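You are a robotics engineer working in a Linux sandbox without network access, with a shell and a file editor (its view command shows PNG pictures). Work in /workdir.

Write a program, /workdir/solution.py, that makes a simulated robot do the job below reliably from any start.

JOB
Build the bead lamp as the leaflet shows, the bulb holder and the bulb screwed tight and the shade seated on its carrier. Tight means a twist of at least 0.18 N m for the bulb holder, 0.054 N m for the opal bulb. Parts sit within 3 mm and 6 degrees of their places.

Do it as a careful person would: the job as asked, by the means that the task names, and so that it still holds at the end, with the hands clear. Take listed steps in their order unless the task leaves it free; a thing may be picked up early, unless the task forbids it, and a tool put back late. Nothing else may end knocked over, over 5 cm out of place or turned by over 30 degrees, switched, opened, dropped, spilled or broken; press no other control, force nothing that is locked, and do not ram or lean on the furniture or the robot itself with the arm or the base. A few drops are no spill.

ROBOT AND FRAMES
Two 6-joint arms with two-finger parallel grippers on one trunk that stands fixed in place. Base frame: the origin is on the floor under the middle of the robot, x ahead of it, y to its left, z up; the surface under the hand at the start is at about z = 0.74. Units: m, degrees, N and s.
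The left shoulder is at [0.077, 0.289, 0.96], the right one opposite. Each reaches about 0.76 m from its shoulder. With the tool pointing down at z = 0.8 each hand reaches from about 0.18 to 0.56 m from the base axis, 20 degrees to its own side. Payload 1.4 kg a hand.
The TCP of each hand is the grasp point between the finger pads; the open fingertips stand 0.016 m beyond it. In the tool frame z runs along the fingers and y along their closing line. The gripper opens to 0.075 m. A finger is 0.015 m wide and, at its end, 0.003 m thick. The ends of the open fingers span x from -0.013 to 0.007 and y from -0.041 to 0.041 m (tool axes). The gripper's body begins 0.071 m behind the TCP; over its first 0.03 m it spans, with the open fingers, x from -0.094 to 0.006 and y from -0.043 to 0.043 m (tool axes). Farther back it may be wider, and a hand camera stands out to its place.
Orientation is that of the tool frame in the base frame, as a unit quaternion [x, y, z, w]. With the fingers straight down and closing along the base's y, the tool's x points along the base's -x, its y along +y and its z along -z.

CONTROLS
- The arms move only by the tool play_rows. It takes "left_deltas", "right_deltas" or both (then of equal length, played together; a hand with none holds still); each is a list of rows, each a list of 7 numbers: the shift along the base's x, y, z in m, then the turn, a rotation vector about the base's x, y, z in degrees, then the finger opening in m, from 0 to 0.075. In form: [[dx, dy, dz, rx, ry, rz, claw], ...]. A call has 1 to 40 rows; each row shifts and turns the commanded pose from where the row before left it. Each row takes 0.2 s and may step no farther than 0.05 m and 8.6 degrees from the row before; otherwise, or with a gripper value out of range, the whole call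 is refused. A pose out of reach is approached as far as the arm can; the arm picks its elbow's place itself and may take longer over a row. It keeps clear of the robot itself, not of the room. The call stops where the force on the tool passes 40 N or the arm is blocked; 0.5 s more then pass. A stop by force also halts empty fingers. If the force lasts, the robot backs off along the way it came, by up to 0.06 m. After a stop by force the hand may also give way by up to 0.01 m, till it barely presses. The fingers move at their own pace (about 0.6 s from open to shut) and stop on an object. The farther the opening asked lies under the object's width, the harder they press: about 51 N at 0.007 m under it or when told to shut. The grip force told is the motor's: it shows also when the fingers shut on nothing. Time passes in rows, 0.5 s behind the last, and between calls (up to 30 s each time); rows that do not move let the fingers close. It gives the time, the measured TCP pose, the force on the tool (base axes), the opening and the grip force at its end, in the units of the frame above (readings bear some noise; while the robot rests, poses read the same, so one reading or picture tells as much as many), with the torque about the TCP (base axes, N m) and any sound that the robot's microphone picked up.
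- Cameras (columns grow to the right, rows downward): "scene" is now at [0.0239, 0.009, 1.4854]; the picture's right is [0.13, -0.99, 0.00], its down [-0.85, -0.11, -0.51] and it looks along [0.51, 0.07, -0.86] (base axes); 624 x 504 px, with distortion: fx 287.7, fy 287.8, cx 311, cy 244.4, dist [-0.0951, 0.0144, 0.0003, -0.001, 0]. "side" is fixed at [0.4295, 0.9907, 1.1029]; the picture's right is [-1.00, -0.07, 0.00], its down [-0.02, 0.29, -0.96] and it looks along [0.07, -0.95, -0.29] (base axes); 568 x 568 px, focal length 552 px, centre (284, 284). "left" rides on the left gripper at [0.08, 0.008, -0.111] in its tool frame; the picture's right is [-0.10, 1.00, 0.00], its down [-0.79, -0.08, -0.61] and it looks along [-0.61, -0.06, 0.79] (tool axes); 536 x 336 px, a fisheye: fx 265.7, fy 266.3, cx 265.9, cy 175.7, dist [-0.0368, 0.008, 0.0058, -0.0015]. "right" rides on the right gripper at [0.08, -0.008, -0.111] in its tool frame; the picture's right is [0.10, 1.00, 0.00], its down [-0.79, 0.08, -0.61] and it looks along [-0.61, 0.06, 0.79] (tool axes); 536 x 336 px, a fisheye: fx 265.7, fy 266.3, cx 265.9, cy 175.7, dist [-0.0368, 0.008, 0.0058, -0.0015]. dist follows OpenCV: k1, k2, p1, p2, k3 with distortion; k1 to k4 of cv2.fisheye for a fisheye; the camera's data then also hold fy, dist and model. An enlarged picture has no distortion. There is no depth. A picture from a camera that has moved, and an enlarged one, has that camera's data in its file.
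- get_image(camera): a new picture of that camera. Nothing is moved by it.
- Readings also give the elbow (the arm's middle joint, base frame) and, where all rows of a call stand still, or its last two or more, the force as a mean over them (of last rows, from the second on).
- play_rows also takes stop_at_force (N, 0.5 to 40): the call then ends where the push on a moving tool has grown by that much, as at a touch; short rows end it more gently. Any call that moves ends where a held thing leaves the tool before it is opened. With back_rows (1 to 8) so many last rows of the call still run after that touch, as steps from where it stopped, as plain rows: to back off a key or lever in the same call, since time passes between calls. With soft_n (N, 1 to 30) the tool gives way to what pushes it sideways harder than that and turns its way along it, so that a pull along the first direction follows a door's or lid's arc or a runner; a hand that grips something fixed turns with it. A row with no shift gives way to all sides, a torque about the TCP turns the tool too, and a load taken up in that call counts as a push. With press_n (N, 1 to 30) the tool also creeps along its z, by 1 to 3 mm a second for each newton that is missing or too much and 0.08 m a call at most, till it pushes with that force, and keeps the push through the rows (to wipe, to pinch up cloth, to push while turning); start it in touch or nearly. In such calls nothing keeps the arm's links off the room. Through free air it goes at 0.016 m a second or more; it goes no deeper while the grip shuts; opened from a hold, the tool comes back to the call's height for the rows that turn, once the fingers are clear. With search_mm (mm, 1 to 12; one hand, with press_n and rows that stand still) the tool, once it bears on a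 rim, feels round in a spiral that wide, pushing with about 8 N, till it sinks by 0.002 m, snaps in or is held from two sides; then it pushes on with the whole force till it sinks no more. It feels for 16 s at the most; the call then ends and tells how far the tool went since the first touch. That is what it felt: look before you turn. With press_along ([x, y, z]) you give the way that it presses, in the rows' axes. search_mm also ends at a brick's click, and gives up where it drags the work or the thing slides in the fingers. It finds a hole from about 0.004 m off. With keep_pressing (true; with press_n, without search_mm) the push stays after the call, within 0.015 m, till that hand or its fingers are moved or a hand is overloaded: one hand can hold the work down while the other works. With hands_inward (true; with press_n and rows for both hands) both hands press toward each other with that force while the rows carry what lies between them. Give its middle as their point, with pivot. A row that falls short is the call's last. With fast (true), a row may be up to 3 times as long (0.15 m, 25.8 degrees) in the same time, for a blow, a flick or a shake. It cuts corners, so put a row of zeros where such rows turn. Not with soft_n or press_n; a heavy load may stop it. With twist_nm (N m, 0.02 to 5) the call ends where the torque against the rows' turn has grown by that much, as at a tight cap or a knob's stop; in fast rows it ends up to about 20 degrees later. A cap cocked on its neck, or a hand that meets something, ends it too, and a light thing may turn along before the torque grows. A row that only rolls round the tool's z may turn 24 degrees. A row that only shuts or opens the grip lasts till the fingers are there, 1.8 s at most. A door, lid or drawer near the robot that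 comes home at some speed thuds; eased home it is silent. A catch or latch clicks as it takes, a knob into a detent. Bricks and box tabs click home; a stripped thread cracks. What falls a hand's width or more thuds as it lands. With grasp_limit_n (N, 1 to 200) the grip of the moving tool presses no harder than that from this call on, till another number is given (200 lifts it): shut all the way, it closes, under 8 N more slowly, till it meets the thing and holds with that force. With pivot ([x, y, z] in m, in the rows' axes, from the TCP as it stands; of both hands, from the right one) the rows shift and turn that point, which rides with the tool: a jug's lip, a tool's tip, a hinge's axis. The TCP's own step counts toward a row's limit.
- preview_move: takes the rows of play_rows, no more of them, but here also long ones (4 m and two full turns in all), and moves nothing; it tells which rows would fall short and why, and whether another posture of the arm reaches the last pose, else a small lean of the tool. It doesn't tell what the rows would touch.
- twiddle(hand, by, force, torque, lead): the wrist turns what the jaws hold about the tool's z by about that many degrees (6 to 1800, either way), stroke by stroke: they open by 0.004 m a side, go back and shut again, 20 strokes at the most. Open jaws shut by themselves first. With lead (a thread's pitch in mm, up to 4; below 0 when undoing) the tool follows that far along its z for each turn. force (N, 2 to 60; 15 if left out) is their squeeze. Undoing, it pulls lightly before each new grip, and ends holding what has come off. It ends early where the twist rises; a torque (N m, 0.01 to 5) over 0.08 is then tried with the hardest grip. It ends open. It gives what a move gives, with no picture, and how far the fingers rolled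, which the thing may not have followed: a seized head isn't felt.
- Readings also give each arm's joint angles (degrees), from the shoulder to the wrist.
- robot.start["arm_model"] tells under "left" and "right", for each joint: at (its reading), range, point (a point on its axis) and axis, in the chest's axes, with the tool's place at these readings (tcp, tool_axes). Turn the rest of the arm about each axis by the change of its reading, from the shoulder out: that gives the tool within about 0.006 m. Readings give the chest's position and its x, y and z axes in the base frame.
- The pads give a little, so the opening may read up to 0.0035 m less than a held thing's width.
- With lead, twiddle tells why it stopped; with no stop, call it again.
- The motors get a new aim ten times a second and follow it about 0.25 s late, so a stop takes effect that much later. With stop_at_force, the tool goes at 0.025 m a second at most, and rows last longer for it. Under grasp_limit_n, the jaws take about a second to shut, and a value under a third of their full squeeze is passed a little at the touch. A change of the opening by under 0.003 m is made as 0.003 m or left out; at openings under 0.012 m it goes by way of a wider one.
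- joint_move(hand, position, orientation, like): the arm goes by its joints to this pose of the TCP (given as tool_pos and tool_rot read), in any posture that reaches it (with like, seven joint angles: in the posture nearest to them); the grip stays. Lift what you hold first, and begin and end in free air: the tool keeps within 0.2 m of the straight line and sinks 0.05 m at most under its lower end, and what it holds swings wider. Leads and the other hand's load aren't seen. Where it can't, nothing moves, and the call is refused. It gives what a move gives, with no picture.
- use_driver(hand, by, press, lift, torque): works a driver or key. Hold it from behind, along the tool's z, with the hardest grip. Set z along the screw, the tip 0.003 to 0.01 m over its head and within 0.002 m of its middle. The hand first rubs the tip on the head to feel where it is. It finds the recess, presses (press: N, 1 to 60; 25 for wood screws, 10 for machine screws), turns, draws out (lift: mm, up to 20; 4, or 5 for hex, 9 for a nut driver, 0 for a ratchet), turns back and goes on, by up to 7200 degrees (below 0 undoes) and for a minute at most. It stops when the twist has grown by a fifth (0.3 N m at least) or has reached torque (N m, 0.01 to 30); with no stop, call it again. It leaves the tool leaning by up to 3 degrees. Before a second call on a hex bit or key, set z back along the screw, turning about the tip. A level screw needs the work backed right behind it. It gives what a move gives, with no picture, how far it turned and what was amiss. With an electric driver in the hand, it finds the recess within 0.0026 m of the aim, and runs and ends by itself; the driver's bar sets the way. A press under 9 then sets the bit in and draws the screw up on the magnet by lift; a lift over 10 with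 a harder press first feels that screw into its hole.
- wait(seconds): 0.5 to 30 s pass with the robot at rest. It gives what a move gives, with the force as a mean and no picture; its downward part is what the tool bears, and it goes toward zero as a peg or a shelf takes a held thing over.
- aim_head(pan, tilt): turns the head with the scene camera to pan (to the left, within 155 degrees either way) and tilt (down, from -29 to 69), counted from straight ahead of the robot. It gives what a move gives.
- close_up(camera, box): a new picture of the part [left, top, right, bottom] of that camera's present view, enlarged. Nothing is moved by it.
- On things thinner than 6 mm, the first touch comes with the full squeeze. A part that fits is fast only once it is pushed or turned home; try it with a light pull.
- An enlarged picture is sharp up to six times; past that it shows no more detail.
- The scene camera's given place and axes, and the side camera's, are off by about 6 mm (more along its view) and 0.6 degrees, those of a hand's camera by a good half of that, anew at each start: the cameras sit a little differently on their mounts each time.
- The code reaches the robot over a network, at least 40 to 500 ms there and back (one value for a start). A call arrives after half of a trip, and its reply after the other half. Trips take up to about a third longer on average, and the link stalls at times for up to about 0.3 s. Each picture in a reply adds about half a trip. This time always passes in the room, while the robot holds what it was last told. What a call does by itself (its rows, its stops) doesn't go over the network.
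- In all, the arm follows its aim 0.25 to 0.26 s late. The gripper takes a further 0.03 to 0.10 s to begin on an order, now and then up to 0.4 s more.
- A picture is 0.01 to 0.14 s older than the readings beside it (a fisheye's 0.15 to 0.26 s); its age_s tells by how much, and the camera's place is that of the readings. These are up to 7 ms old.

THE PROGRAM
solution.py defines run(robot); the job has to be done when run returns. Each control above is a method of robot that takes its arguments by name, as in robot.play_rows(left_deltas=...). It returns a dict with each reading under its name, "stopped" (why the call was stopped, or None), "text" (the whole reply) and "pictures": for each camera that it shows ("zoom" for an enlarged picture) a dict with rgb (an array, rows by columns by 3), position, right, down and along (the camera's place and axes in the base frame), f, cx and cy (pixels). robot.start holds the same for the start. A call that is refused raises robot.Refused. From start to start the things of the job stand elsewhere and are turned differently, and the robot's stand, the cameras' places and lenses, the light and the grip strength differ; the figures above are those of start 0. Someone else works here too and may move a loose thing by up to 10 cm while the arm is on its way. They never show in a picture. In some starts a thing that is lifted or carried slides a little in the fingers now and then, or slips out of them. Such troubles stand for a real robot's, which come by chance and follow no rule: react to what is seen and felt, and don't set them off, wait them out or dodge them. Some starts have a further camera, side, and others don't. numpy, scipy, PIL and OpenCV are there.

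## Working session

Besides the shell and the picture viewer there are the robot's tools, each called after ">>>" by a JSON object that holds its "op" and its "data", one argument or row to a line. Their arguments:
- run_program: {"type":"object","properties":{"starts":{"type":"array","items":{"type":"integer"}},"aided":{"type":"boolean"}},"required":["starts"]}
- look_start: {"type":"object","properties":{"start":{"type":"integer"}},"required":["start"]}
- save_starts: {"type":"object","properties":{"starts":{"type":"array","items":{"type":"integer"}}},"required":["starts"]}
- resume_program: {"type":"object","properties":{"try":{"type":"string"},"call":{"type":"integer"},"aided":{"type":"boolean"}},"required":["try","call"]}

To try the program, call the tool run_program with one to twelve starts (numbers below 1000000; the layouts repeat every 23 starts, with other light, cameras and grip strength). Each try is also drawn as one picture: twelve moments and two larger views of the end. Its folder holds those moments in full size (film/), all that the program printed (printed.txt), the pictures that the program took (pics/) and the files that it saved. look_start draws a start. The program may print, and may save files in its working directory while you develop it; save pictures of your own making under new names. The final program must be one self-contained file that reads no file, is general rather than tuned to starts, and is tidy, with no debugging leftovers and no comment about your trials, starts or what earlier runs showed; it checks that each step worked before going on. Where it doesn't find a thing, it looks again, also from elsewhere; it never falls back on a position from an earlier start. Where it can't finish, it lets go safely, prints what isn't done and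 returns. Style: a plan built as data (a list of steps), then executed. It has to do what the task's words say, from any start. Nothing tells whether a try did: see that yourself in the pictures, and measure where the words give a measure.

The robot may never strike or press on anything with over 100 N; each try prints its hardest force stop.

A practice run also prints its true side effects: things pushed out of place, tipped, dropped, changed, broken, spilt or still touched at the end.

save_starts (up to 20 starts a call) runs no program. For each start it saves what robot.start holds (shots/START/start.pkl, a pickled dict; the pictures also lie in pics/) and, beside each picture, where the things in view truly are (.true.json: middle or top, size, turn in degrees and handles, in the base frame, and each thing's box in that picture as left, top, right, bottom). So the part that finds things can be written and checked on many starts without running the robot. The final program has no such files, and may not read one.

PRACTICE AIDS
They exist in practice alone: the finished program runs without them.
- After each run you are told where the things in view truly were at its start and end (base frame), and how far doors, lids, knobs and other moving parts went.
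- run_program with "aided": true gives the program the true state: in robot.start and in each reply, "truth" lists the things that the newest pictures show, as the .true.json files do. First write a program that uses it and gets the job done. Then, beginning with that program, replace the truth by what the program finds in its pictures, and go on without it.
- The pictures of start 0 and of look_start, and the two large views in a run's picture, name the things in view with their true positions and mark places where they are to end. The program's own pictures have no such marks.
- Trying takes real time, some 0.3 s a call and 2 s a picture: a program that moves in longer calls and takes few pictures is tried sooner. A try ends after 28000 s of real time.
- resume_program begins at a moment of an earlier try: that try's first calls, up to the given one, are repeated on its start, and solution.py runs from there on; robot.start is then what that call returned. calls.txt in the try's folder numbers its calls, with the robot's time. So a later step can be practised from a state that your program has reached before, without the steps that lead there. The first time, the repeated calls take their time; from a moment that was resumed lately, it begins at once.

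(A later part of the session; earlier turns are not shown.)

```bash
cd /workdir; cat src/i_grasp.py src/j_plan.py src/k_skills.py
```

```text
from h_scene import *

# Where a part is gripped: height on its axis, how far that lies beyond the TCP, width (m), force (N).
GRIPS = {
    "foot": (0.135, 0.0, 0.0097, 60),
    "blue": (0.019, 0.001, 0.0576, 25),
    "cream": (0.0165, 0.003, 0.0516, 25),
    "red": (0.0145, 0.005, 0.0456, 25),
    "green": (0.012, 0.0075, 0.0396, 25),
    "carrier": (0.010, 0.010, 0.026, 30),
    "holder": (0.028, 0.008, 0.0262, 30),
    "bulb": (0.0475, 0.003, 0.0448, 12),
    "shade": (0.126, 0.003, 0.0534, 20),
}
LEANS = np.radians(np.arange(-135, 136, 3))
SPINS = pose(about(UP, np.radians(np.arange(0, 360, 15))))
BACK = 0.07
STRETCHED = math.radians(-56)


def gape(name):
    """How wide the fingers open for a part."""
    return min(OPEN, GRIPS[name][2] + 0.028)


def clear_of(pieces, poses, opening):
    """Which of the tool poses, and the way into them, leave the hand clear of the pieces."""
    balls = hand_balls(opening)
    points = apply(np.array([poses, backed(poses, 0.02)]), balls[:, :3])
    free = Thing("part", pieces).distance(points.reshape(-1, 3)).reshape(points.shape[:-1]) - balls[:, 3]
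    return free.min((0, 2)) > 0.001


@cache
def grasps(name):
    """Tool poses in a part's own axes, at all leans against its axis. The bulb's globe can be taken askew too."""
    height, depth, width, _ = GRIPS[name]
    poses = pose(about(Y, -LEANS) @ np.diag([-1.0, 1, -1]), height * UP) @ pose(p=[0.001, 0, -depth])
    if name == "carrier":
        poses = SPINS[3] @ poses
    if name == "bulb":
        ups = about(Y, np.radians([-71, 71]))[..., 2]
        askew = np.vstack([turned(poses[poses[:, :3, 2] @ up < -0.55][::2], about(up, turn), height * UP)
                           for up in ups for turn in np.radians([-54, -36, -18, 18, 36, 54])])
        poses = np.vstack([poses, askew[clear_of(SHAPES[name][1:], askew, width)]])
    return poses[clear_of(SHAPES[name], poses, gape(name))]


def upright(T):
    return abs(T[2, 2]) > 0.9


def alike(name, T):
    """The poses in which a part looks as at T, and in which it can be gripped along its y."""
    if upright(T):
        poses = T @ (SPINS[::6] if name == "carrier" else SPINS)
    else:
        y = unit(np.cross(UP, T[:3, 2]))
        poses = pose(np.c_[np.cross(y, T[:3, 2]), y, T[:3, 2]], T[:3, 3]) @ SPINS[::12]
    if name in BEADS and not upright(T):
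        poses = np.vstack([poses, poses @ pose(about(Y, np.pi), 2 * GRIPS[name][0] * UP)])
    return poses


def effort(room, arm, stages, opening, things, checked):
    """How awkward it is for an arm to pass through each series of tool poses; infinite if it cannot.

    stages has the series along its first axis; the first few (checked) must be clear of the things."""
    shape = stages.shape[1:-2]
    stages = stages.reshape(len(stages), -1, 4, 4)
    cost = np.full(stages.shape[1], np.inf)
    wrists = apply(stages[0], -TOOL[None])[:, 0] - arm.origin[:3, 3]
    near = np.linalg.norm(stages[0, :, :2, 3] - arm.origin[:2, 3], axis=1)
    able = np.flatnonzero((near > 0.17) & (stages[0, :, 2, 2] < 0.1) & (np.linalg.norm(wrists, axis=1) < 0.61))
    if len(able):
        q, spare = arm.solve(stages[:, able])
        keep = (spare.min(0) > 0) & (q[..., 2].min(0) > STRETCHED) & (np.ptp(q, axis=0).max(1) < 1.0)
        able, q, spare = able[keep], q[:, keep], spare.min(0)[keep]
    if len(able):
        centres, radii = arm_balls(arm, q[0], opening)
        keep = (centres[..., 2] - radii).min(1) > TABLE
        able, q, spare = able[keep], q[:, keep], spare[keep]
    if len(able):
        free = np.min([room.clearance(arm, q[k], opening, things=things, floor=0.012) for k in range(checked)], 0)
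        wrist = q[0, :, 4:] ** 2 @ [0.3, 0.15]
        cost[able] = np.where(free > 0.001, wrist + 0.04 / (spare + 0.04) + 150 * np.maximum(0.012 - free, 0)
                              + 10 * np.maximum(0.03 - free, 0) + 0.6 * (1 + stages[0, able, 2, 2]), np.inf)
    return cost.reshape(shape)


def around(room, thing):
    return [other for other in room.standing() if other is not thing]


def table_effort(room, arm, thing, poses, grips):
    """For each grip and each pose of a part on the table: the effort of taking or leaving it there."""
    T = poses[None] @ grips[:, None]
    stages = np.array([T, backed(T, BACK / 2), backed(T, BACK), shifted(T, 0.03 * UP)])
    return effort(room, arm, stages, gape(thing.name), around(room, thing), 3)


def on_lamp(room, height):
    """The poses of a part at a height on the lamp's axis."""
    return pose(p=room.things["foot"].at(height)) @ SPINS


def lamp_effort(room, arm, thing, grips):
    """For each grip and each of a part's poses on the lamp: the effort of putting it there."""
    meet, leave, _ = LEVELS[thing.name]
    T = on_lamp(room, leave)[None] @ grips[:, None]
    over = shifted(T, (meet - leave + 0.02) * UP)
    stages = np.array([T, backed(T, 0.04), over, (T + over) / 2])
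    return effort(room, arm, stages, gape(thing.name), around(room, thing), 2)
from i_grasp import *

HANDLING, CLEARING = 3.0, 1.5


def elbow_room(room, points, things):
    """How far places on the table lie from the things and from the table's edge."""
    free = [thing.distance(points + z * UP, 0.3) for thing in things + room.fixtures[1:] for z in (0.01, 0.15)]
    return np.min(free + [points[:, 0] - room.front + 0.015], 0)


def places(room, step):
    x, y = np.meshgrid(np.arange(room.front + 0.06, 0.56, step), np.arange(-0.44, 0.5, step))
    return np.c_[x.ravel(), y.ravel(), np.full(x.size, TABLE)]


def stops(room, thing):
    """Where a part can be put down on its way: for each stop, the poses that are alike there."""
    points = places(room, 0.02)
    free = elbow_room(room, points, around(room, thing)) - thing.radius
    if room.site is not None and thing.name != "foot":
        free = np.minimum(free, np.linalg.norm(points - room.site, axis=1) - thing.radius - 0.11)
    shifts = []
    for aim in [(0.34, y) for y in (-0.32, -0.16, 0, 0.16, 0.32)] + [(0.44, y) for y in (-0.25, 0, 0.25)]:
        score = np.minimum(free, 0.07) - 0.25 * np.linalg.norm(points[:, :2] - aim, axis=1) - (free < 0.012)
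        for shift in shifts:
            score -= np.linalg.norm(points[:, :2] - shift[:2], axis=1) < 0.06
        if score.max() > -0.5:
            shifts.append(points[score.argmax()] * [1, 1, 0])
    tilts = {"holder": (0, 90), "bulb": (71,)}.get(thing.name, (0,))
    poses = np.vstack([rests(thing.name, tilt, 30) for tilt in tilts])
    return [alike(thing.name, shifted(T, shift)) for shift in shifts for T in poses]


def stop_efforts(room, arm, thing, nodes, grips):
    """The least effort for each grip at each of the stops."""
    cost = table_effort(room, arm, thing, np.vstack(nodes), grips)
    return np.minimum.reduceat(cost, np.cumsum([0] + [len(node) for node in nodes[:-1]]), axis=1)


class Way:
    """The cheapest way of a part to its goal, with stops on the table for a change of grip or hand.

    goal(arm, grips) gives the effort at the goal for each grip and each of the poses there."""

    def __init__(self, room, thing, goal):
        self.room, self.thing, self.goal = room, thing, goal
        self.grips = grasps(thing.name)
        self.ends = np.array([goal(arm, self.grips).min(1) for arm in room.arms])
        self.nodes, self.rest = [], np.zeros(0)

    def add_stops(self):
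        """Work out the stops and the effort that remains from each."""
        self.nodes = stops(self.room, self.thing)
        if not self.nodes:
            return
        efforts = np.array([stop_efforts(self.room, arm, self.thing, self.nodes, self.grips) for arm in self.room.arms])
        for _ in range(4):
            self.rest = (efforts + self.ends[..., None]).min((0, 1)) + HANDLING
            self.ends = np.minimum(self.ends, (efforts + self.rest).min(2))

    def start(self):
        """The arm to take the part with, the part's pose, and the tool's pose in the part's axes."""
        poses = alike(self.thing.name, self.thing.T)
        here = np.array([table_effort(self.room, arm, self.thing, poses, self.grips) for arm in self.room.arms])
        if (here.min(2) + self.ends).min() > here.min() + HANDLING + 1.5:
            self.add_stops()
        cost = here + self.ends[..., None]
        side, grip, spin = np.unravel_index(cost.argmin(), cost.shape)
        if not np.isfinite(cost.min()):
            raise Trouble("no hand can get the %s to its place" % self.thing.name)
        return self.room.arms[side], poses[spin], self.grips[grip]

    def onward(self, arm):
        """The pose at which the arm should put the part down, or None if it can take it to its goal."""
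        grip = inv(arm.grip)
        direct = self.goal(arm, grip[None]).min()
        if direct > HANDLING + 3 and not self.nodes:
            self.add_stops()
        if self.nodes:
            poses, tilts = np.vstack(self.nodes), np.array([0, -3, 3, -7, 7])
            grips = np.array([turned(grip, about(grip[:3, 1], math.radians(a)), grip[:3, 3]) for a in tilts])
            cost = table_effort(self.room, arm, self.thing, poses, grips) + 0.3 * np.abs(tilts)[:, None]
            cost += np.repeat(self.rest, [len(node) for node in self.nodes])
            tilt, stop = np.unravel_index(cost.argmin(), cost.shape)
            if cost.min() < direct:
                return poses[stop] @ grips[tilt] @ arm.grip
        if not np.isfinite(direct):
            raise Trouble("the %s lies badly in the fingers" % self.thing.name)
        return None


def watch_posture(room, arm, point, postures):
    """A posture from which an arm's camera sees a point from the side while the other arm passes the postures."""
    other = room.other(arm)
    bearing, rise, apart, lean = (a.ravel() for a in np.meshgrid(
        np.radians(np.arange(0, 360, 15)), np.radians([12, 22, 32]), [0.22, 0.26, 0.31], np.radians([10, 22, 34, 46])))
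    R = about(UP, bearing) @ about(Y, -lean) @ np.diag([-1.0, 1, -1])
    rays = (about(UP, bearing) @ about(Y, rise))[..., 0]
    T = pose(R, point - apart[:, None] * rays - R @ arm.mount[:3, 3])
    loads = [] if other.held is None else other.model.forward(postures) @ other.grip
    things = room.standing() + [Thing("load", other.held.pieces, P) for P in loads]
    cost = effort(room, arm, T[None], OPEN, things, 1)
    able = np.flatnonzero(np.isfinite(cost))
    if not len(able):
        return None
    T, rays, q = T[able], rays[able], arm.solve(T[able])[0]
    seen = apply(inv(T @ arm.mount), point[None])[:, 0]
    below = np.degrees(np.arctan2(seen[:, 1], seen[:, 2]))
    theirs = (other.model.forward(postures[0]) @ other.mount)[:3, 3] - point
    across = np.abs(np.cross(unit(rays * [1, 1, 0]), unit(theirs * [1, 1, 0]))[:, 2])
    free = np.min([room.apart(arm, q, p) for p in postures] + [room.clearance(arm, q, OPEN, None, things) + 0.01], 0)
    passing = np.min([room.apart(arm, q + t * (arm.q - q)) for t in (0.15, 0.3, 0.45)], 0)
    cost = cost[able] + 4 * (1 - across) + 12 * apart[able] + rise[able] + 0.2 * np.maximum(np.abs(below + 4) - 14, 0)
    cost += np.where(free < 0.03, np.inf, 60 * (0.06 - free).clip(0)) + 100 * (0.04 - passing).clip(0)
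    cost += 0.3 * np.abs(q - arm.q).max(1)
    hiding = [Thing("hand", finger_pieces(other.opening), other.model.forward(postures[0]))]
    hiding += [thing for thing in room.standing() if thing not in room.lamp]
    for i in np.argsort(cost)[:min(40, np.isfinite(cost).sum())]:
        eye, front = (T[i] @ arm.mount)[:3, 3], point - 0.02 * rays[i] - [[0, 0, 0], [0, 0, 0.02]]
        if not any(thing.hides(eye, front, 0.002).any() for thing in hiding):
            return None if room.route(arm, q[i]) is None else q[i]
    return None


def crowding(thing, points):
    """How much a thing would be in the way of a lamp at these places."""
    free = thing.distance(points + 0.01 * UP, 0.3)
    wish = 0.15 if thing.name in SCREWED else 0.12 if thing.name in ("shade", "leaflet") else 0.1
    return 30 * (wish - free).clip(0) + 1000 * (0.084 - free).clip(0)


def site_costs(room, points):
    """How ill places on the table suit the lamp, for the arms' reach and for what must be cleared away."""
    near, far = np.sort([np.linalg.norm(points[:, :2] - arm.origin[:2, 3], axis=1) for arm in room.arms], 0)
    cost = 40 * (near - 0.37).clip(0) + 300 * (near - 0.425).clip(0) + 100 * (0.25 - near).clip(0)
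    cost += 25 * (far - 0.48).clip(0) + 500 * (room.front + 0.072 - points[:, 0]).clip(0)
    for thing in around(room, room.things["foot"]) + room.fixtures[1:]:
        cost += np.minimum(crowding(thing, points), CLEARING if thing.name in GRIPS else np.inf)
    return cost
from j_plan import *


def surround(thing, grow=1.6):
    return thing.centre + grow * (apply(thing.T, thing.dots) - thing.centre)


def grounded(thing, T):
    """A thing's pose T, raised or lowered till it touches the table."""
    return shifted(T, (TABLE - min(apply(T, piece.points)[:, 2].min() for piece in thing.pieces)) * UP)


def at_rest(thing):
    """The pose in which a thing comes to rest when it is let go on the table."""
    tilt = angle(thing.axis, UP)
    tilt -= min(PATCHES[thing.name][3][:1 if thing.name == "bulb" else None], key=lambda rest: abs(rest - tilt))
    R = about(unit(np.cross(thing.axis, UP)), math.radians(tilt))
    return grounded(thing, turned(thing.T, R, thing.at(PATCHES[thing.name][1])))


def see_held(room, arms, slip, close=None):
    """Measure how the first arm holds its part. Gives the shares of all things in view."""
    thing = arms[0].held
    if close is None and thing.radius < 0.06:
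        close = surround(thing)
    for slip in (slip, 0.012):
        shares = look(room, arms, thing, close, slip)
        if shares.get(thing, 0.0) > 0.45:
            return shares
    raise Trouble("the %s doesn't show in the fingers" % thing.name)


def take(room, arm, thing, P, G):
    """Take a part, whose pose is P, with the tool at G in its axes. False if it turns out to lie elsewhere."""
    _, _, width, force = GRIPS[thing.name]
    room.park(room.other(arm))
    thing.T, arm.claw = P, OPEN
    room.travel(arm, arm.solve(backed(P @ G, BACK))[0])
    for back, thing.doubt in ((0.03, 0.006), (0.0, 0.002)):
        close = surround(thing) if not upright(P) else None
        if look(room, [arm], thing, close).get(thing, 0.0) < 0.5:
            raise Trouble("the %s is not where it was" % thing.name)
        if np.linalg.norm(gap(P, thing.T) * [1, 1, 1, 0.06, 0.06, 0.06]) > 0.015:
            return False
        arm.claw = gape(thing.name)
        arm.move(backed(thing.T @ G, back), 0.5 if back else 0.3, free=bool(back), rest=2 if back else 1)
    arm.settle(thing.T @ G, 0.0012)
    arm.set_claw(0.0, force)
    if not width - 0.006 < arm.opening < width + 0.004:
        raise Trouble("the fingers missed the %s" % thing.name)
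    T = arm.T
    thing.T = shifted(thing.T, T[:3, 1] * ((T[:3, 3] - thing.at(GRIPS[thing.name][0])) @ T[:3, 1]))
    arm.held, arm.grip, arm.width = thing, inv(T) @ thing.T, arm.opening
    if thing.name == "foot":
        arm.model.burden(True)
        arm.move(arm.T, push=9 * UP, free=False)
    arm.move(shifted(T, 0.04 * UP), 0.4, rest=2)
    see_held(room, [arm], 0.003)
    return True


def let_go(arm):
    thing, arm.held = arm.held, None
    arm.set_claw(gape(thing.name))
    if thing.name == "foot":
        arm.model.burden(False)
    arm.back_off(0.04)


def put_down(room, arm, P):
    """Put the held part on the table at pose P."""
    thing = arm.held
    heavy = thing.name == "foot"
    room.travel(arm, arm.solve(shifted(P @ inv(arm.grip), 0.035 * UP))[0], 0.5 if heavy else 1.0, heavy)
    see_held(room, [arm], 0.003)
    P = grounded(thing, straightened(thing, P[:3, 2], P[:3, 3]))
    T = P @ inv(arm.grip)
    arm.move(shifted(T, 0.006 * UP), 0.3)
    if heavy:
        arm.bias *= 0
    else:
        arm.settle(shifted(T, 0.006 * UP), 0.0015)
    arm.move(shifted(T, (0.0 if heavy else -0.002) * UP), 0.15, push=np.zeros(3), free=False)
    let_go(arm)
    thing.T, thing.doubt = at_rest(thing), 0.006
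    close = surround(thing) if not upright(P) else None
    if look(room, [arm], thing, close).get(thing, 0.0) < 0.5:
        raise Trouble("the %s did not stay where it was put" % thing.name)


def fetch(room, thing, goal):
    """Get a part into a hand that can take it to its goal, by way of stops on the table. Gives that arm."""
    for _ in range(7):
        way, arm = Way(room, thing, goal), room.bearer(thing)
        if arm is None:
            arm, P, G = way.start()
            if not take(room, arm, thing, P, G):
                continue
        stop = way.onward(arm)
        if stop is None:
            return arm
        put_down(room, arm, stop)
    raise Trouble("the %s can't be got into a fitting grip" % thing.name)


def bring(room, thing, poses):
    """Move a part to the easiest of these poses on the table."""
    arm = fetch(room, thing, lambda arm, grips: table_effort(room, arm, thing, poses, grips))
    put_down(room, arm, poses[table_effort(room, arm, thing, poses, inv(arm.grip)[None]).argmin()])


def graspable(room, thing):
    poses, grips = alike(thing.name, thing.T), grasps(thing.name)
    return any(np.isfinite(table_effort(room, arm, thing, poses, grips)).any() for arm in room.arms)


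def rake(room, thing, shade):
    """Draw a part that is out of reach nearer, with the shade put over it like a cup."""
    others = [other for other in around(room, thing) if other is not shade]
    ways = np.vstack([length * SPINS[:, :3, 0] for length in (0.08, 0.11, 0.14, 0.18)])
    starts = thing.centre * [1, 1, 0] + TABLE * UP + (0.062 - thing.radius) * unit(ways)
    ends = starts + ways - 0.045 * unit(ways)
    free = np.min([elbow_room(room, starts + t * ways, others) for t in np.linspace(0, 1, 6)], 0)
    reach = np.min([np.linalg.norm(ends[:, :2] - arm.origin[:2, 3], axis=1) for arm in room.arms], 0)
    best = np.argmin(reach.clip(0.5) + 0.3 * np.linalg.norm(ways, axis=1) + 5 * (0.1 - free).clip(0))
    start, end = starts[best], starts[best] + ways[best]
    if free[best] < 0.082:
        raise Trouble("the %s is out of the hands' reach" % thing.name)

    def goal(arm, grips):
        T = np.array([pose(p=point) @ SPINS @ grips[:, None] for point in (start, end)])
        return effort(room, arm, np.vstack([T, shifted(T, 0.07 * UP)]), OPEN, others, 2)

    arm = fetch(room, shade, goal)
    P = pose(p=start + 0.07 * UP) @ SPINS[goal(arm, inv(arm.grip)[None]).argmin()]
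    room.travel(arm, arm.solve(P @ inv(arm.grip))[0])
    see_held(room, [arm], 0.003)
    for point in (start + 0.006 * UP, end + 0.006 * UP, end + 0.07 * UP):
        T = straightened(shade, UP, point) @ inv(arm.grip)
        arm.move(T, 0.2, rest=3)
        arm.settle(T, 0.002, shade.at(0))
        thing.T = shifted(thing.T, (shade.at(0) - 0.045 * unit(end - start) - thing.centre) * [1, 1, 0])
    poses = np.vstack(stops(room, shade))
    bring(room, shade, poses[np.linalg.norm(poses[:, :3, 3] - thing.centre, axis=1) > 0.2])
    del room.things[thing.name]


def stand(room, foot):
    """Stand the foot where both arms can work on the lamp, first clearing away the parts that lie there."""
    here = foot.T[None, :3, 3] * [1, 1, 0] + TABLE * UP
    points = np.vstack([here, places(room, 0.01)])
    costs = site_costs(room, points)
    costs[0] += np.inf if room.bearer(foot) else -CLEARING
    room.site = points[costs.argmin()]
    for thing in around(room, foot):
        if thing.name in GRIPS and crowding(thing, room.site[None])[0] > CLEARING and not room.bearer(foot):
            bring(room, thing, np.vstack(stops(room, thing)))
    if costs.argmin() > 0:
        bring(room, foot, alike("foot", pose(p=room.site)))
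    if site_costs(room, foot.T[None, :3, 3])[0] > costs.min() + 12:
        raise Trouble("the foot does not stand where it should")
    room.lamp, room.site = [foot], None
```

```bash
cd /workdir; cat src/n_run.py src/g_look.py exp/dev.py
```

```text
from m_screw import *

PLAN = [
    ("stand the foot", stand, "foot"),
    ("thread the blue bead", thread, "blue"),
    ("thread the cream bead", thread, "cream"),
    ("thread the red bead", thread, "red"),
    ("thread the green bead", thread, "green"),
    ("put on the shade carrier", thread, "carrier"),
    ("screw on the bulb holder", screw, "holder"),
    ("screw in the bulb", screw, "bulb"),
    ("seat the shade", cover, "shade"),
]
TRIES = 6


def search_lamp(room, name):
    """Look from the side whether a part that is not on the table has got onto the lamp."""
    point = room.lamp[0].at(LEVELS[name][2] + 0.02)
    thing = Thing(name, SHAPES[name], pose(p=room.lamp[0].at(LEVELS[name][1])))
    for arm in sorted(room.arms, key=lambda arm: np.linalg.norm(arm.origin[:3, 3] - point)):
        room.things[name] = thing
        q = watch_posture(room, arm, point, room.other(arm).q[None])
        if q is not None:
            room.travel(arm, q)
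            if seen_on_lamp(room, [arm], thing):
                return
            room.park(arm)
        del room.things[name]


def search_table(room, name):
    """Search the table for a part through the hands' cameras, from several sides."""
    for arm, side in zip(room.arms, (1, -1)):
        for turn, out in ((50, 20), (20, 30), (-10, 15), (35, -5)):
            room.travel(arm, np.radians([side * turn, out, 10 - 0.5 * out, 50, 0, 0]))
            look(room, [arm])
            find_missing(room, Eye(room, arm).views[0])
            if name in room.things:
                return
        room.park(arm)


def locate(room, name):
    """The part of this name, searched for if its place is not known."""
    if name not in room.things:
        survey(room)
    if name not in room.things and room.lamp:
        search_lamp(room, name)
    if name not in room.things:
        search_table(room, name)
    if name not in room.things:
        raise Trouble("the %s is nowhere to be seen" % name)
    return room.things[name]


def within_reach(room, name):
    """The part of this name, drawn nearer if no hand can get at it."""
    for _ in range(2):
        thing = locate(room, name)
        if name in ("foot", "carrier", "shade") or thing in room.lamp or graspable(room, thing):
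            break
        rake(room, thing, locate(room, "shade"))
    return locate(room, name)


def free_hand(room, arm):
    """Put down what a hand holds, and open it."""
    thing = arm.held
    if thing is not None:
        if room.lamp and np.linalg.norm(off_axis(room, thing)) < 0.02:
            arm.move(shifted(arm.T, max(0.0, LEVELS[thing.name][0] + 0.03 - thing.level) * UP), 0.3)
        poses = np.vstack([at_rest(thing)[None]] + stops(room, thing))
        put_down(room, arm, poses[table_effort(room, arm, thing, poses, inv(arm.grip)[None]).argmin()])
    elif arm.claw < OPEN:
        arm.model.burden(False)
        arm.set_claw(min(OPEN, arm.opening + 0.025) if arm.claw == 0 else arm.claw)
        arm.back_off(0.03)
        arm.set_claw(OPEN)


def recover(room):
    """Free the hands and take a fresh look at everything."""
    for arm in room.arms:
        free_hand(room, arm)
    survey(room)


def report(trouble):
    print("Trouble: %s." % trouble)


def perform(room, action, name):
    """Do one step of the plan, starting it afresh where it goes wrong. Gives whether it is done."""
    for attempt in range(TRIES):
        try:
            if room.head is None:
                begin(room)
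            elif attempt:
                recover(room)
            action(room, within_reach(room, name))
            return True
        except Exception as trouble:
            report(trouble)
    return False


def withdraw(room):
    """Leave both hands empty and clear of the table."""
    for action, arm in itertools.product((free_hand, Room.park), room.arms):
        for _ in range(2):
            try:
                action(room, arm)
                break
            except Exception as trouble:
                report(trouble)


def execute(room, steps):
    for number, (_, action, name) in enumerate(steps):
        if not perform(room, action, name):
            print("Given up. Not done: %s." % ", ".join(step[0] for step in steps[number:]))
            break
    else:
        print("The lamp is built.")
    withdraw(room)


def run(robot):
    execute(Room(robot), PLAN)
from f_room import *


def table_tone(view, room, hiding):
    """The table's own tones in a picture, or None where too little of it shows."""
    x, y = np.meshgrid(np.arange(room.front + 0.02, 0.85, 0.015), np.arange(-0.47, 0.66, 0.015))
    P = np.c_[x.ravel(), y.ravel(), np.full(x.size, TABLE)]
    P = P[view.inside(view.project(P), 8) & (apply(inv(view.T), P)[:, 2] > 0.04)]
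    for thing in hiding:
        P = P[~thing.hides(view.T[:3, 3], P, 0.006)]
    if len(P) < 25:
        return None
    tones = np.log(sample(view.image, view.project(P))) @ TONES
    return np.median(tones[tones[:, 0] > np.percentile(tones[:, 0], 75) - 0.45], 0).astype(np.float32)


def zoom_of(robot, view, box):
    """A new, enlarged picture of a part of a view."""
    zoom = View(robot.close_up(camera=view.name, box=[int(v) for v in box])["pictures"]["zoom"], view.name)
    zoom.T = view.T.copy()
    u, v = np.meshgrid(np.linspace(8, zoom.width - 8, 30), np.linspace(8, zoom.height - 8, 30))
    here = np.c_[u.ravel(), v.ravel()]
    there = view.pixels(np.c_[(here - zoom.centre) / zoom.focal, np.ones(len(here))])
    both = view.inside(there, 2)
    change = np.log(sample(zoom.image, here[both]) / sample(view.image, there[both])) @ TONES
    zoom.table = (view.table + np.median(change, 0)).astype(np.float32)
    return zoom


def enlarge(robot, view, points):
    """An enlarged picture of that part of a view which shows the points, or None if it shows none."""
    uv = view.project(points)
    size = np.array([view.width, view.height])
    low, high = np.clip(uv.min(0), 0, size), np.clip(uv.max(0), 0, size)
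    if (high - low).min() < 2:
        return None
    half = np.minimum(max(0.58 * (high - low).max(), 0.09 * view.width), size / 2)
    middle = np.clip((low + high) / 2, half, size - half)
    return zoom_of(robot, view, np.r_[middle - half, middle + half])


def resting(members, doubt):
    """The freedom of things on the table whose place is known within doubt (m)."""
    thing = members[0]
    turn = min(12.0, math.degrees(doubt / 0.025)) if len(members) == 1 else 0.3
    if abs(thing.axis[2]) > 0.98:
        return Free(members, thing.T[:3, 3], spread([doubt, doubt, 0.0002], [0.03, 0.03, turn]))
    return Free(members, thing.centre, spread([doubt, doubt, 0.0006], [0.7, 0.7, turn]))


def fitted(thing):
    """The freedom of a part on the lamp against the foot."""
    turn = math.degrees(thing.doubt / 0.025)
    tilt = turn if thing.name in ("holder", "bulb", "shade") else turn / 8
    side = thing.doubt if thing.name == "shade" else 0.0003
    return Free([thing], thing.T[:3, 3], spread([side, side, thing.doubt - 0.0007], [tilt, tilt, turn]))


def gripped(thing, T, slip):
    """The freedom of a thing that may have slipped so far (m) in the fingers of a tool at T."""
    turns = np.array([12, 12, 12] if thing.name == "bulb" else [2.5, 10, 2.5]) * (slip + 0.0003) / 0.004
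    return Free([thing], T[:3, 3], spread(np.multiply([1, 0.3, 1], slip + 0.0003), turns, T[:3, :3]))


class Eye:
    """New pictures from an arm's camera, with how the arm stood. close gives points to be enlarged."""

    def __init__(self, room, arm, close=None):
        self.arm, self.hand, self.state = arm, arm.hand, (arm.motors, arm.sense)
        view = View(room.robot.get_image(camera=arm.side)["pictures"][arm.side], arm.side)
        view.T = arm.T @ arm.mount
        tone = table_tone(view, room, list(room.things.values()) + room.fixtures[1:] + [a.hand for a in room.arms])
        view.table = arm.tone = tone if tone is not None else view.table if arm.tone is None else arm.tone
        zoom = None if close is None else enlarge(room.robot, view, close)
        self.views = [view] if zoom is None else [view, zoom]
        self.prior, self.free = arm.model.doubt(*self.state), None

    def find_mount(self):
        """Measure how the camera sits against its own open fingers."""
        view = self.views[0]
        free = Free([view], view.T[:3, 3], spread(0.002, 0.2))
        if fit([(view, self.hand)], [free], search=0.008, reaches=(0.003, 0.002, 0.001))[0][0] > 0.35:
            self.arm.mount = inv(self.hand.T) @ view.T
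        view.T = self.hand.T @ self.arm.mount

    def learn(self):
        """Correct the arm and its grip by where the pictures were found to be taken from."""
        if self.free is not None:
            self.arm.model.learn(*self.state, self.hand.T, self.free.cov)
        if self.arm.held is not None:
            self.arm.grip = inv(self.hand.T) @ self.arm.held.T


def match(room, eyes, slip=0.0):
    """Move the cameras and the things in view till their outlines lie on the pictures' edges.

    slip (m) is how far a held thing may have moved in the fingers. Gives for each thing
    in view the share of its outline that was seen where it is now taken to be."""
    views = [view for eye in eyes for view in eye.views]
    hands = [eye.hand for eye in eyes] + [arm.hand for arm in room.arms if all(arm is not e.arm for e in eyes)]
    everything = list(room.things.values()) + hands + room.fixtures[1:]
    pairs = [(v, t) for v in views for t in room.things.values() if len(outline(v, t, everything)[0]) >= 10]
    before = [(member, member.T) for member in views + everything]
    shares = {}
    for _ in range(3):
        for member, T in before:
            member.T = T
        seen, frees = {thing for _, thing in pairs}, []
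        doubts = [thing.doubt for thing in seen] + [slip]
        for eye in eyes:
            held = [] if eye.arm.held is None else [eye.arm.held]
            eye.free = Free(eye.views + [eye.hand] + held, eye.hand.T[:3, 3], eye.prior)
            frees += [eye.free] + [gripped(thing, eye.hand.T, slip) for thing in held]
            doubts.append(math.sqrt(np.trace(eye.prior[:3, :3]) + 0.04 * np.trace(eye.prior[3:, 3:])))
        if not pairs:
            break
        lamp = [thing for thing in room.standing() if thing in room.lamp]
        frees += [resting([thing], thing.doubt) for thing in room.standing() if thing in seen and thing not in lamp]
        if seen.intersection(lamp):
            frees += [resting(lamp, lamp[0].doubt)] + [fitted(thing) for thing in lamp[1:] if thing in seen]
        search = min(2.5 * max(doubts), 0.04) if max(doubts) > 0.0028 else 0.0
        reaches = (0.008, 0.004, 0.002, 0.001) if search > 0.02 else (0.004, 0.002, 0.001, 0.0006)
        result = dict(zip(pairs, fit(pairs, frees, everything, search, reaches)))
        for thing in seen:
            met = np.array([value for pair, value in result.items() if pair[1] is thing])
            shares[thing] = float(met[:, 0] @ met[:, 1] / max(1, met[:, 1].sum()))
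        kept = [pair for pair in pairs if shares[pair[1]] > 0.4]
        if len(kept) == len(pairs):
            break
        pairs = kept
    return shares, everything


def swings(T, point, axes, span, step):
    """Pose T turned about a point by up to span degrees about each of the axes."""
    turns = itertools.product(np.radians(np.arange(-span, span + 1, step)), repeat=len(axes))
    R = rot(np.array(list(turns)) @ np.array(axes))
    return pose(R, point - R @ point) @ T


def guesses(room, thing):
    """Other poses that a thing may have, from slipping in the fingers or turning where it rests."""
    for arm in room.arms:
        if thing is arm.held:
            y = arm.T[:3, 1]
            if thing.name == "bulb":
                across = unit(np.cross(y, thing.axis))
                return swings(thing.T, thing.at(0.0475), [across, np.cross(across, thing.axis)], 32, 8)
            return swings(thing.T, arm.T[:3, 3], [y], 36, 6)
    if thing.name == "carrier":
        return swings(thing.T, thing.at(0), [UP], 45, 3)
    if abs(thing.axis[2]) < 0.9:
        return swings(thing.T, thing.at(0.0475) if thing.name == "bulb" else thing.centre, [UP], 48, 6)
    return thing.T[None]


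def look(room, arms, sought=None, close=None, slip=0.0):
    """Look through the arms' cameras and correct the arms, what they hold and the things in view.

    The sought thing is tried in other poses too. Gives the shares as match does."""
    room.square_up()
    eyes = [Eye(room, arm, close) for arm in arms]
    shares, everything = match(room, eyes, slip)
    if sought is not None and shares.get(sought, 1.0) < (0.93 if sought.name == "bulb" else 0.65):
        first = [(member, member.T) for member in everything + [v for eye in eyes for v in eye.views]]
        views = [eye.views[-1] for eye in eyes]
        sought.T = ranked(views, sought, guesses(room, sought), everything, 0.012, 6.0)[0]
        sought.doubt = 0.006
        again = match(room, eyes, max(slip, 0.005))[0]
        if again.get(sought, 0.0) > shares[sought]:
            shares = again
        else:
            for member, T in first:
                member.T = T
    for eye in eyes:
        eye.learn()
    for thing, share in shares.items():
        if share > 0.6 and min(np.linalg.norm(thing.centre - eye.views[0].T[:3, 3]) for eye in eyes) < 0.35:
            thing.doubt = 0.001
    return shares
import pickle as _pk, time as _time
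NAMES={'weighted lamp foot':'foot','blue lamp bead':'blue','cream lamp bead':'cream','red lamp bead':'red','green lamp bead':'green','brass shade carrier':'carrier','coiled rope shade':'shade','bulb holder':'holder','opal bulb':'bulb','drilled bulb block':'block'}
np.set_printoptions(precision=2,suppress=True,linewidth=170)
_LOG=open('log.txt','w',buffering=1)
def log(*a): print(*a,file=_LOG)
MM=np.array([1e3,1e3,1e3,57.3,57.3,57.3])
def draw_view(v,things):
    im=v.rgb[:,:,::-1].copy()
    for t in things:
        for p in outline(v,t,things)[1]: cv2.circle(im,tuple(int(x) for x in (p*16)),14,(0,255,0),-1,cv2.LINE_AA,4)
    return im
class Spy:
    """logs every call"""
    def __init__(s,robot):
        s._r=robot;s.start=robot.start;s.Refused=robot.Refused;s.n=0;s.truth={};s.last=robot.start;s.note(robot.start)
    def note(s,r):
        for t in r.get('truth') or []:
            if t['name'] in NAMES: s.truth[NAMES[t['name']]]=t
    def __getattr__(s,name):
        f=getattr(s._r,name)
        def g(**k):
            r=f(**k);s.n+=1;s.note(r)
            if 't' in r: s.last=r
            if name not in('get_image','close_up'):
                side='left' if 'left_deltas' in k or k.get('hand')=='left' else 'right'
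                opts={a:b for a,b in k.items() if 'deltas' not in a}
                extra=[l for l in r['text'].split('\n') if l and not l.startswith(('t:','left_','right_','chest','head pan','left joints','right joints'))]
                log('  #%d t=%.1f %s %s%d'%(s.n,r.get('t',0),name[:4],side[0],len(k.get(side+'_deltas',[]))),opts or '',r.get(side+'_tool_pos'),'F',r.get(side+'_force'),'M',r.get(side+'_moment'),r.get(side+'_opening'),r.get(side+'_gripper_force'),r['stopped'] or '',' | '.join(extra)[:400])
            return r
        return g
_look,_match=look,match
_count=[0];_last=[None]
def match(room,eyes,*a,**k):
    r=_match(room,eyes,*a,**k);_last[0]=eyes,r[1];return r
HH=dict(foot=85,blue=19,cream=16.5,red=14.5,green=12,carrier=8,shade=66,holder=21,bulb=35,block=11)
def true_note(room,arm):
    t=arm.held or (room.lamp[-1] if room.lamp else None);tr=room.robot.truth
    if t is None or not room.lamp or np.linalg.norm(off_axis(room,t))>0.03: return ''
    s='| %s off %s lev %.1f tilt %.1f'%(t.name[:3],(1e3*off_axis(room,t)[:2]).round(1).tolist(),1e3*t.level,angle(t.axis,UP))
    if t.name in tr and 'foot' in tr:
        d=1e3*(np.array(tr[t.name]['centre'])-tr['foot']['centre']);e=1e3*(t.at(HH[t.name]/1e3)-room.lamp[0].at(0.085))
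        s+=' ERR %s tilt %s yaw %s/%s ft %s'%((e-d).round(1).tolist(),tr[t.name].get('tilt'),tr[t.name].get('yaw'),tr['foot'].get('yaw'),tr['foot'].get('tilt'))
    return s
def look(room,arms,*a,**k):
    T0=[x.T for x in arms];t0=_time.process_time()
    old={n:t.centre for n,t in room.things.items()};g0=arms[0].grip
    r=_look(room,arms,*a,**k);_count[0]+=1
    log('look%d'%_count[0],' '.join('%s %s'%(x.side[0],(gap(T,x.T)*MM).round(1).tolist()) for x,T in zip(arms,T0)),' '.join('%s%.0f'%(t.name[:3],100*s) for t,s in r.items()),
        'grip %s'%(gap(g0,arms[0].grip)*MM).round(1).tolist() if arms[0].held is not None else '',
        {n[:3]:(1e3*(t.centre-old[n])).round(1).tolist() for n,t in room.things.items() if np.linalg.norm(t.centre-old[n])>0.0012 and t not in room.lamp[1:] and t is not arms[0].held} or '','%.1fs'%(_time.process_time()-t0),true_note(room,arms[0]))
    eyes,ev=_last[0];ims=[draw_view(v,ev) for e in eyes for v in e.views];h=max(i.shape[0] for i in ims)
    cv2.imwrite('look%03d.jpg'%_count[0],np.hstack([np.pad(i,((0,h-i.shape[0]),(0,0),(0,0))) for i in ims]))
    return r
_survey=survey;_sc=[0]
def survey(room):
    t0=_time.process_time();v=_survey(room);_sc[0]+=1
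    log('SURVEY',_sc[0],'front %.3f'%room.front,{n:t.centre.round(3).tolist()+[round(angle(t.axis,UP))] for n,t in room.things.items()},'%.1fs'%(_time.process_time()-t0))
    cv2.imwrite('survey%d.jpg'%_sc[0],draw_view(v,list(room.things.values())))
    return v
def save(room,name):
    d=dict(n=room.robot.n,things={n:t.T for n,t in room.things.items()},lamp=[t.name for t in room.lamp],front=room.front,head=room.head,fixtures=[(t.pieces[0].points,t.T) for t in room.fixtures[1:]],
      start={k:v for k,v in room.robot.start.items() if k!='truth'} if name in('foot',) else None,
      arms=[dict({k:v for k,v in a.__dict__.items() if k not in('robot','model','held')},x=a.model.x,P=a.model.P,held=a.held and a.held.name) for a in room.arms])
    _pk.dump(d,open(name+'.pkl','wb'));log('SAVED',name,room.robot.n)
def restore(robot,run,name):
    robot=Spy(robot);d=_pk.load(open('/workdir/runs/%s/%s.pkl'%(run,name),'rb'));robot.n=d['n']
    robot.start=d.get('start') or _pk.load(open('/workdir/shots/6/start.pkl','rb'));room=Room(robot)
    room.things={n:Thing(n,SHAPES[n],T) for n,T in d['things'].items()};room.lamp=[room.things[n] for n in d['lamp']];room.front=d['front'];room.head=d.get('head')
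    for t in room.things.values(): t.doubt=0.001
    room.fixtures+=[Thing('leaflet',[Piece(p,None)],T) for p,T in d.get('fixtures',[])]
    for a,s in zip(room.arms,d['arms']):
        a.model.x,a.model.P=s.pop('x'),s.pop('P');h=s.pop('held');a.__dict__.update(s);a.held=room.things[h] if h else None
    return room
def lag(arm): return np.degrees(arm.command-arm.motors-arm.bias)
_follow=Arm.follow
def follow(arm,path,*a,**k):
    q0=arm.q;r=_follow(arm,path,*a,**k)
    log('     miss',(gap(arm.model.forward(np.array(path)[-1]),arm.T)*MM).round(1).tolist(),'dq',np.degrees(arm.q-q0).round(1).tolist(),'lag',np.degrees(arm.command-arm.motors).round(2).tolist(),'lev',(100*levers(arm.q)[1:4]).round().tolist())
    print(int(arm.side=='left'),int(k.get('free',True) and not r),k.get('rest',1),a[0] if a else k.get('pace',1),int(arm.held is not None),*np.degrees(np.r_[arm.q-q0,arm.command-arm.motors]).round(3),*levers(arm.q).round(3),*arm.sense,*np.degrees(arm.q).round(1),file=_LAG)
    return r
_LAG=open('lag.txt','w',buffering=1)
Arm.follow=follow

import traceback as _tb
def report(e):
    tb=_tb.extract_tb(e.__traceback__)
    msg='TROUBLE t=%.0f %s%s @ %s'%(_room[0].robot.last.get('t',0),'' if isinstance(e,Trouble) else type(e).__name__+' ',str(e)[:150],'>'.join(f.name for f in tb[1:] if not f.name.startswith('_')))
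    log(msg);print(msg[:110])
    if not isinstance(e,Trouble): log(''.join(_tb.format_exception(e)))
_room=[None];_perform=perform;_t0=_time.time()
def perform(room,action,name):
    _room[0]=room;save(room,name);t=room.robot.last.get('t',0);r=_perform(room,action,name)
    log('STEP',name,r,'t=%.0f dt=%.0f real=%.0f cpu=%.0f'%(room.robot.last.get('t',0),room.robot.last.get('t',0)-t,_time.time()-_t0,_time.process_time()));return r
def _traced(f):
    def _g(*a,**k):
        log('>>',f.__name__,*[x.name if isinstance(x,Thing) else x.side if isinstance(x,Arm) else '' for x in a]);return f(*a,**k)
    return _g
for _n in 'take put_down rake enter align lower recover search_lamp search_table free_hand call_watcher seen_on_lamp'.split(): globals()[_n]=_traced(globals()[_n])
_stroke=stroke
def stroke(arm,thing,path,twists):
    n=len(twists);r=_stroke(arm,thing,path,twists);log('STROKE',thing.name,len(path),r,twists[n:]);return r
```

```bash
cd /workdir; grep -nE "STEP|TROUBLE|SAVED" runs/024_start5/log.txt | cut -c1-200; echo; grep -nE "STEP|TROUBLE|SAVED" runs/024_start9/log.txt | cut -c1-200; cat src/c_shapes.py | sed -n 1,166p
```

```text
1:SAVED foot 0
39:STEP foot True t=51 dt=51 real=41 cpu=13
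40:SAVED blue 30
49:TROUBLE t=60 the blue is not where it was @ thread>hover>fetch>take
104:STEP blue True t=120 dt=69 real=105 cpu=25
105:SAVED cream 82
163:STEP cream True t=182 dt=62 real=162 cpu=36
164:SAVED red 130
240:STEP red True t=256 dt=74 real=238 cpu=48
241:SAVED green 194
292:STEP green True t=310 dt=55 real=294 cpu=57
293:SAVED carrier 235
354:TROUBLE t=370 the carrier doesn't show on the lamp @ thread
373:STEP carrier True t=398 dt=88 real=384 cpu=77
374:SAVED holder 311
497:TROUBLE t=570 the holder won't go onto the lamp @ screw>thread>enter
507:TROUBLE t=576 the holder doesn't show in the fingers @ recover>free_hand>put_down>see_held
513:TROUBLE t=579 the right arm was stopped on its way: stopped in row 2 (right hand): the force on the tool passed its limit at 40 N (the readings are from after the s @ recover>free_hand>put_down>tr
519:TROUBLE t=581 the right arm was stopped on its way: stopped in row 5 (right hand): the force on the tool passed its limit at 40 N (the readings are from after the s @ recover>free_hand>put_down>tr
527:TROUBLE t=583 the holder doesn't show in the fingers @ recover>free_hand>put_down>see_held
533:TROUBLE t=586 the right arm was stopped on its way: stopped in row 10 (right hand): the force on the tool passed its limit at 40 N (the readings are from after the  @ recover>free_hand>put_down>tr
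534:STEP holder False t=586 dt=188 real=671 cpu=139
539:TROUBLE t=592 the right arm was stopped on its way: stopped in row 15 (right hand): the arm was blocked (hand on something outside); the commanded pose is now the m @ free_hand>put_down>travel
544:TROUBLE t=595 the right arm was stopped on its way: stopped in row 11 (right hand): the arm was blocked (hand on something outside); the commanded pose is now the m @ free_hand>put_down>travel

1:SAVED foot 0
41:STEP foot True t=68 dt=68 real=50 cpu=16
42:SAVED blue 31
122:STEP blue True t=168 dt=100 real=137 cpu=29
123:SAVED cream 97
173:STEP cream True t=241 dt=73 real=200 cpu=39
174:SAVED red 141
226:STEP red True t=325 dt=85 real=269 cpu=51
227:SAVED green 183
280:STEP green True t=401 dt=76 real=335 cpu=60
281:SAVED carrier 225
342:STEP carrier True t=479 dt=79 real=400 cpu=69
343:SAVED holder 272
590:TROUBLE t=839 the holder won't go onto the lamp @ screw>thread>enter
895:TROUBLE t=1248 the holder won't go onto the lamp @ screw>thread>enter
905:TROUBLE t=1260 the holder doesn't show in the fingers @ recover>free_hand>put_down>see_held
930:TROUBLE t=1302 the holder did not stay where it was put @ recover>free_hand>put_down
1340:TROUBLE t=1906 the holder won't go onto the lamp @ screw>thread>enter
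1703:TROUBLE t=2463 the holder does not get tight @ screw
1704:STEP holder False t=2463 dt=1984 real=2475 cpu=342
from b_view import *


class Piece:
    """A convex piece of a thing, or (with facing) a flat mark on one such as a hole."""

    def __init__(self, points, colour, coarse=None, facing=None):
        self.points, self.colour, self.facing = np.asarray(points, float), colour, facing
        self.middle = (self.points.min(0) + self.points.max(0)) / 2
        self.radius = np.linalg.norm(self.points - self.middle, axis=1).max()
        if facing is None:
            self.hull = ConvexHull(self.points if coarse is None else coarse)
            self.planes = np.unique(self.hull.equations.round(5), axis=0)

    def moved(self, T):
        coarse = apply(T, self.hull.points) if self.facing is None else None
        return Piece(apply(T, self.points), self.colour, coarse, None if self.facing is None else T[:3, :3] @ self.facing)

    def dots(self):
        """Points spread evenly over its surface."""
        corners = self.hull.points[self.hull.simplices]
        dense = np.vstack([(corners * t + np.roll(corners, 1, 1) * (1 - t)).reshape(-1, 3) for t in np.arange(8) / 8])
        apart, chosen = np.linalg.norm(dense - self.middle, axis=1) + 1, []
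        while apart.max() > max(0.008, 0.2 * self.radius):
            chosen.append(dense[apart.argmax()])
            apart = np.minimum(apart, np.linalg.norm(dense - chosen[-1], axis=1))
        return np.array(chosen)

    def hides(self, eye, points, margin):
        """Which of the points this piece, grown by margin, hides from the eye."""
        n, d = self.planes[:, :3], self.planes[:, 3] - margin
        rays = points - eye
        speed = rays @ n.T
        t = -(n @ eye + d) / np.where(np.abs(speed) < 1e-12, 1e-12, speed)
        enter = np.where(speed < 0, t, 0.0).max(1)
        leave = np.where(speed >= 0, t, 1.0).min(1)
        return enter < np.minimum(leave, 1.0)


def rings(profile, count):
    a = np.arange(count) * 2 * np.pi / count
    return np.array([[r * c, r * s, z] for r, z in profile
                     for c, s in zip(np.cos(a), np.sin(a))]) / 1000


def lathe(profile, colour):
    """A turned piece from (radius, height) pairs in mm."""
    few = list(profile[::max(1, len(profile) // 7)]) + [profile[-1]]
    return Piece(rings(profile, 72), colour, rings(few, 16))


def disc(radius, z, colour, facing=1):
    return Piece(rings([(radius, z)], 72), colour, facing=np.array([0.0, 0.0, facing]))


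def prism(outline, low, high, colour, turn=0.0):
    """An (x, z) outline in mm drawn out along y, then turned about z by degrees."""
    points = np.array([[x, y, z] for x, z in outline for y in (low, high)]) / 1000
    return Piece(points @ rot(UP * np.radians(turn)).T, colour)


def oval(radius, half, z, power, count=33):
    a = np.linspace(-np.pi / 2, np.pi / 2, count)
    r, h = np.abs(np.cos(a)), np.abs(np.sin(a))
    s = (r ** power + h ** power) ** (-1 / power)
    return list(zip(np.maximum(radius * r * s, 0.01), z + half * np.sin(a) * s))


class Thing:
    """A rigid thing: its pieces, its pose T, and how unsure (m) its place is."""

    def __init__(self, name, pieces, T=None):
        self.name, self.pieces, self.doubt = name, pieces, 0.003
        self.T = np.eye(4) if T is None else T.copy()
        corners = np.vstack([p.points for p in pieces])
        self.middle = (corners.min(0) + corners.max(0)) / 2
        self.radius = np.linalg.norm(corners - self.middle, axis=1).max()

    @cached_property
    def dots(self):
        return np.vstack([piece.dots() for piece in self.pieces if piece.facing is None])

    def distance(self, points, far=0.06):
        """How far the points lie outside it, up to far."""
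        local = apply(inv(self.T), points)
        result = np.full(len(local), far)
        for piece in self.pieces:
            if piece.facing is None:
                near = ((local - piece.middle) ** 2).sum(1) < (piece.radius + far) ** 2
                if near.any():
                    outside = (local[near] @ piece.planes[:, :3].T + piece.planes[:, 3]).max(1)
                    result[near] = np.minimum(result[near], outside)
        return result

    def hides(self, eye, points, margin):
        eye, points = (apply(inv(self.T), p) for p in (eye, points))
        return np.any([piece.hides(eye, points, margin) for piece in self.pieces if piece.facing is None], 0)

    @property
    def centre(self):
        return apply(self.T, self.middle)

    @property
    def axis(self):
        return self.T[:3, 2]

    @property
    def level(self):
        return self.T[2, 3] - TABLE

    def at(self, z):
        """The point of its axis at this height (m) over its lower end."""
        return self.T[:3, 3] + z * self.T[:3, 2]


def straightened(thing, axis, point):
    """A thing's pose with its lower end at the point and its axis turned, the least it can, to this one."""
    return pose(turn_onto(thing.axis, axis) @ thing.T[:3, :3], point)


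def bead(colour, radius, height):
    t = np.sin(np.linspace(-np.pi / 2, np.pi / 2, 29))
    r = (radius - 0.2) * (0.75 - 0.14 * t * t + 0.25 * np.sqrt(1 - np.abs(t) ** 4.7))
    return [lathe(list(zip(r, height / 2 * (1 + t))), colour),
            disc(5.45, height - 1.5, "hole"), disc(5.45, 1.5, "hole", -1)]


def carrier():
    pieces = [lathe([(13, 0), (13, 14.4), (12.3, 15.1)], "brass"), disc(5.3, 14.9, "hole")]
    for turn in (0, 90, 180, 270):
        pieces += [prism([(10, 0), (82.8, 0), (82.8, 2.6), (10, 2.6)], -3.9, 3.9, "brass", turn),
                   prism([(79.8, 2.6), (82.8, 0), (87, 12.6), (84, 13.1)], -3.9, 3.9, "brass", turn)]
    return pieces


BEADS = ("blue", "cream", "red", "green")
# Each part stands on its z = 0, with z along its axis.
SHAPES = {
    "foot": [lathe([(64.8, 0), (65.8, 1), (65.8, 17), (64.3, 18.5), (8, 22)], "foot"),
             lathe([(4.85, 22), (4.85, 169), (3.9, 170)], "brass")],
    "blue": bead("blue", 29, 38),
    "cream": bead("cream", 26, 33),
    "red": bead("red", 23, 29),
    "green": bead("green", 20, 24),
    "carrier": carrier(),
    "holder": [lathe([(10.3, 0), (13.3, 5.9), (13.3, 12.2)], "brass"), lathe([(13.1, 12.2), (13.1, 42)], "black"),
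               disc(5.3, 0.9, "hole", -1), disc(7.25, 40.3, "hole")],
    "bulb": [lathe(oval(22.4, 22.4, 47.5, 2), "glass"), lathe([(7, 16.8), (8.9, 19.8), (12.4, 31)], "glass"),
             lathe([(3.5, 0), (6.7, 3), (6.7, 16.8)], "steel")],
    "shade": [lathe([(77.2, 0), (78.3, 2), (26.7, 116.4)], "rope"),
              lathe([(24, 116.4), (26.7, 130), (24.7, 132)], "rope"), disc(22.6, 132, "hole")],
    "block": [prism([(-30, 0), (30, 0), (30, 22), (-30, 22)], -30, 30, "walnut"), disc(7.5, 22, "hole")],
}
# Heights (m) of a part's lower end over the table: where it meets the lamp,
# the highest at which it may be let go, and where it ends up.
LEVELS = {
    "blue": (0.17, 0.14, 0.022),
    "cream": (0.17, 0.14, 0.06),
    "red": (0.17, 0.14, 0.093),
    "green": (0.17, 0.14, 0.122),
    "carrier": (0.17, 0.148, 0.146),
    "holder": (0.17, 0.166, 0.162),
    "bulb": (0.204, 0.195, 0.187),
    "shade": (0.257, 0.1486, 0.1486),
}
SCREWED = ("holder", "bulb")
```

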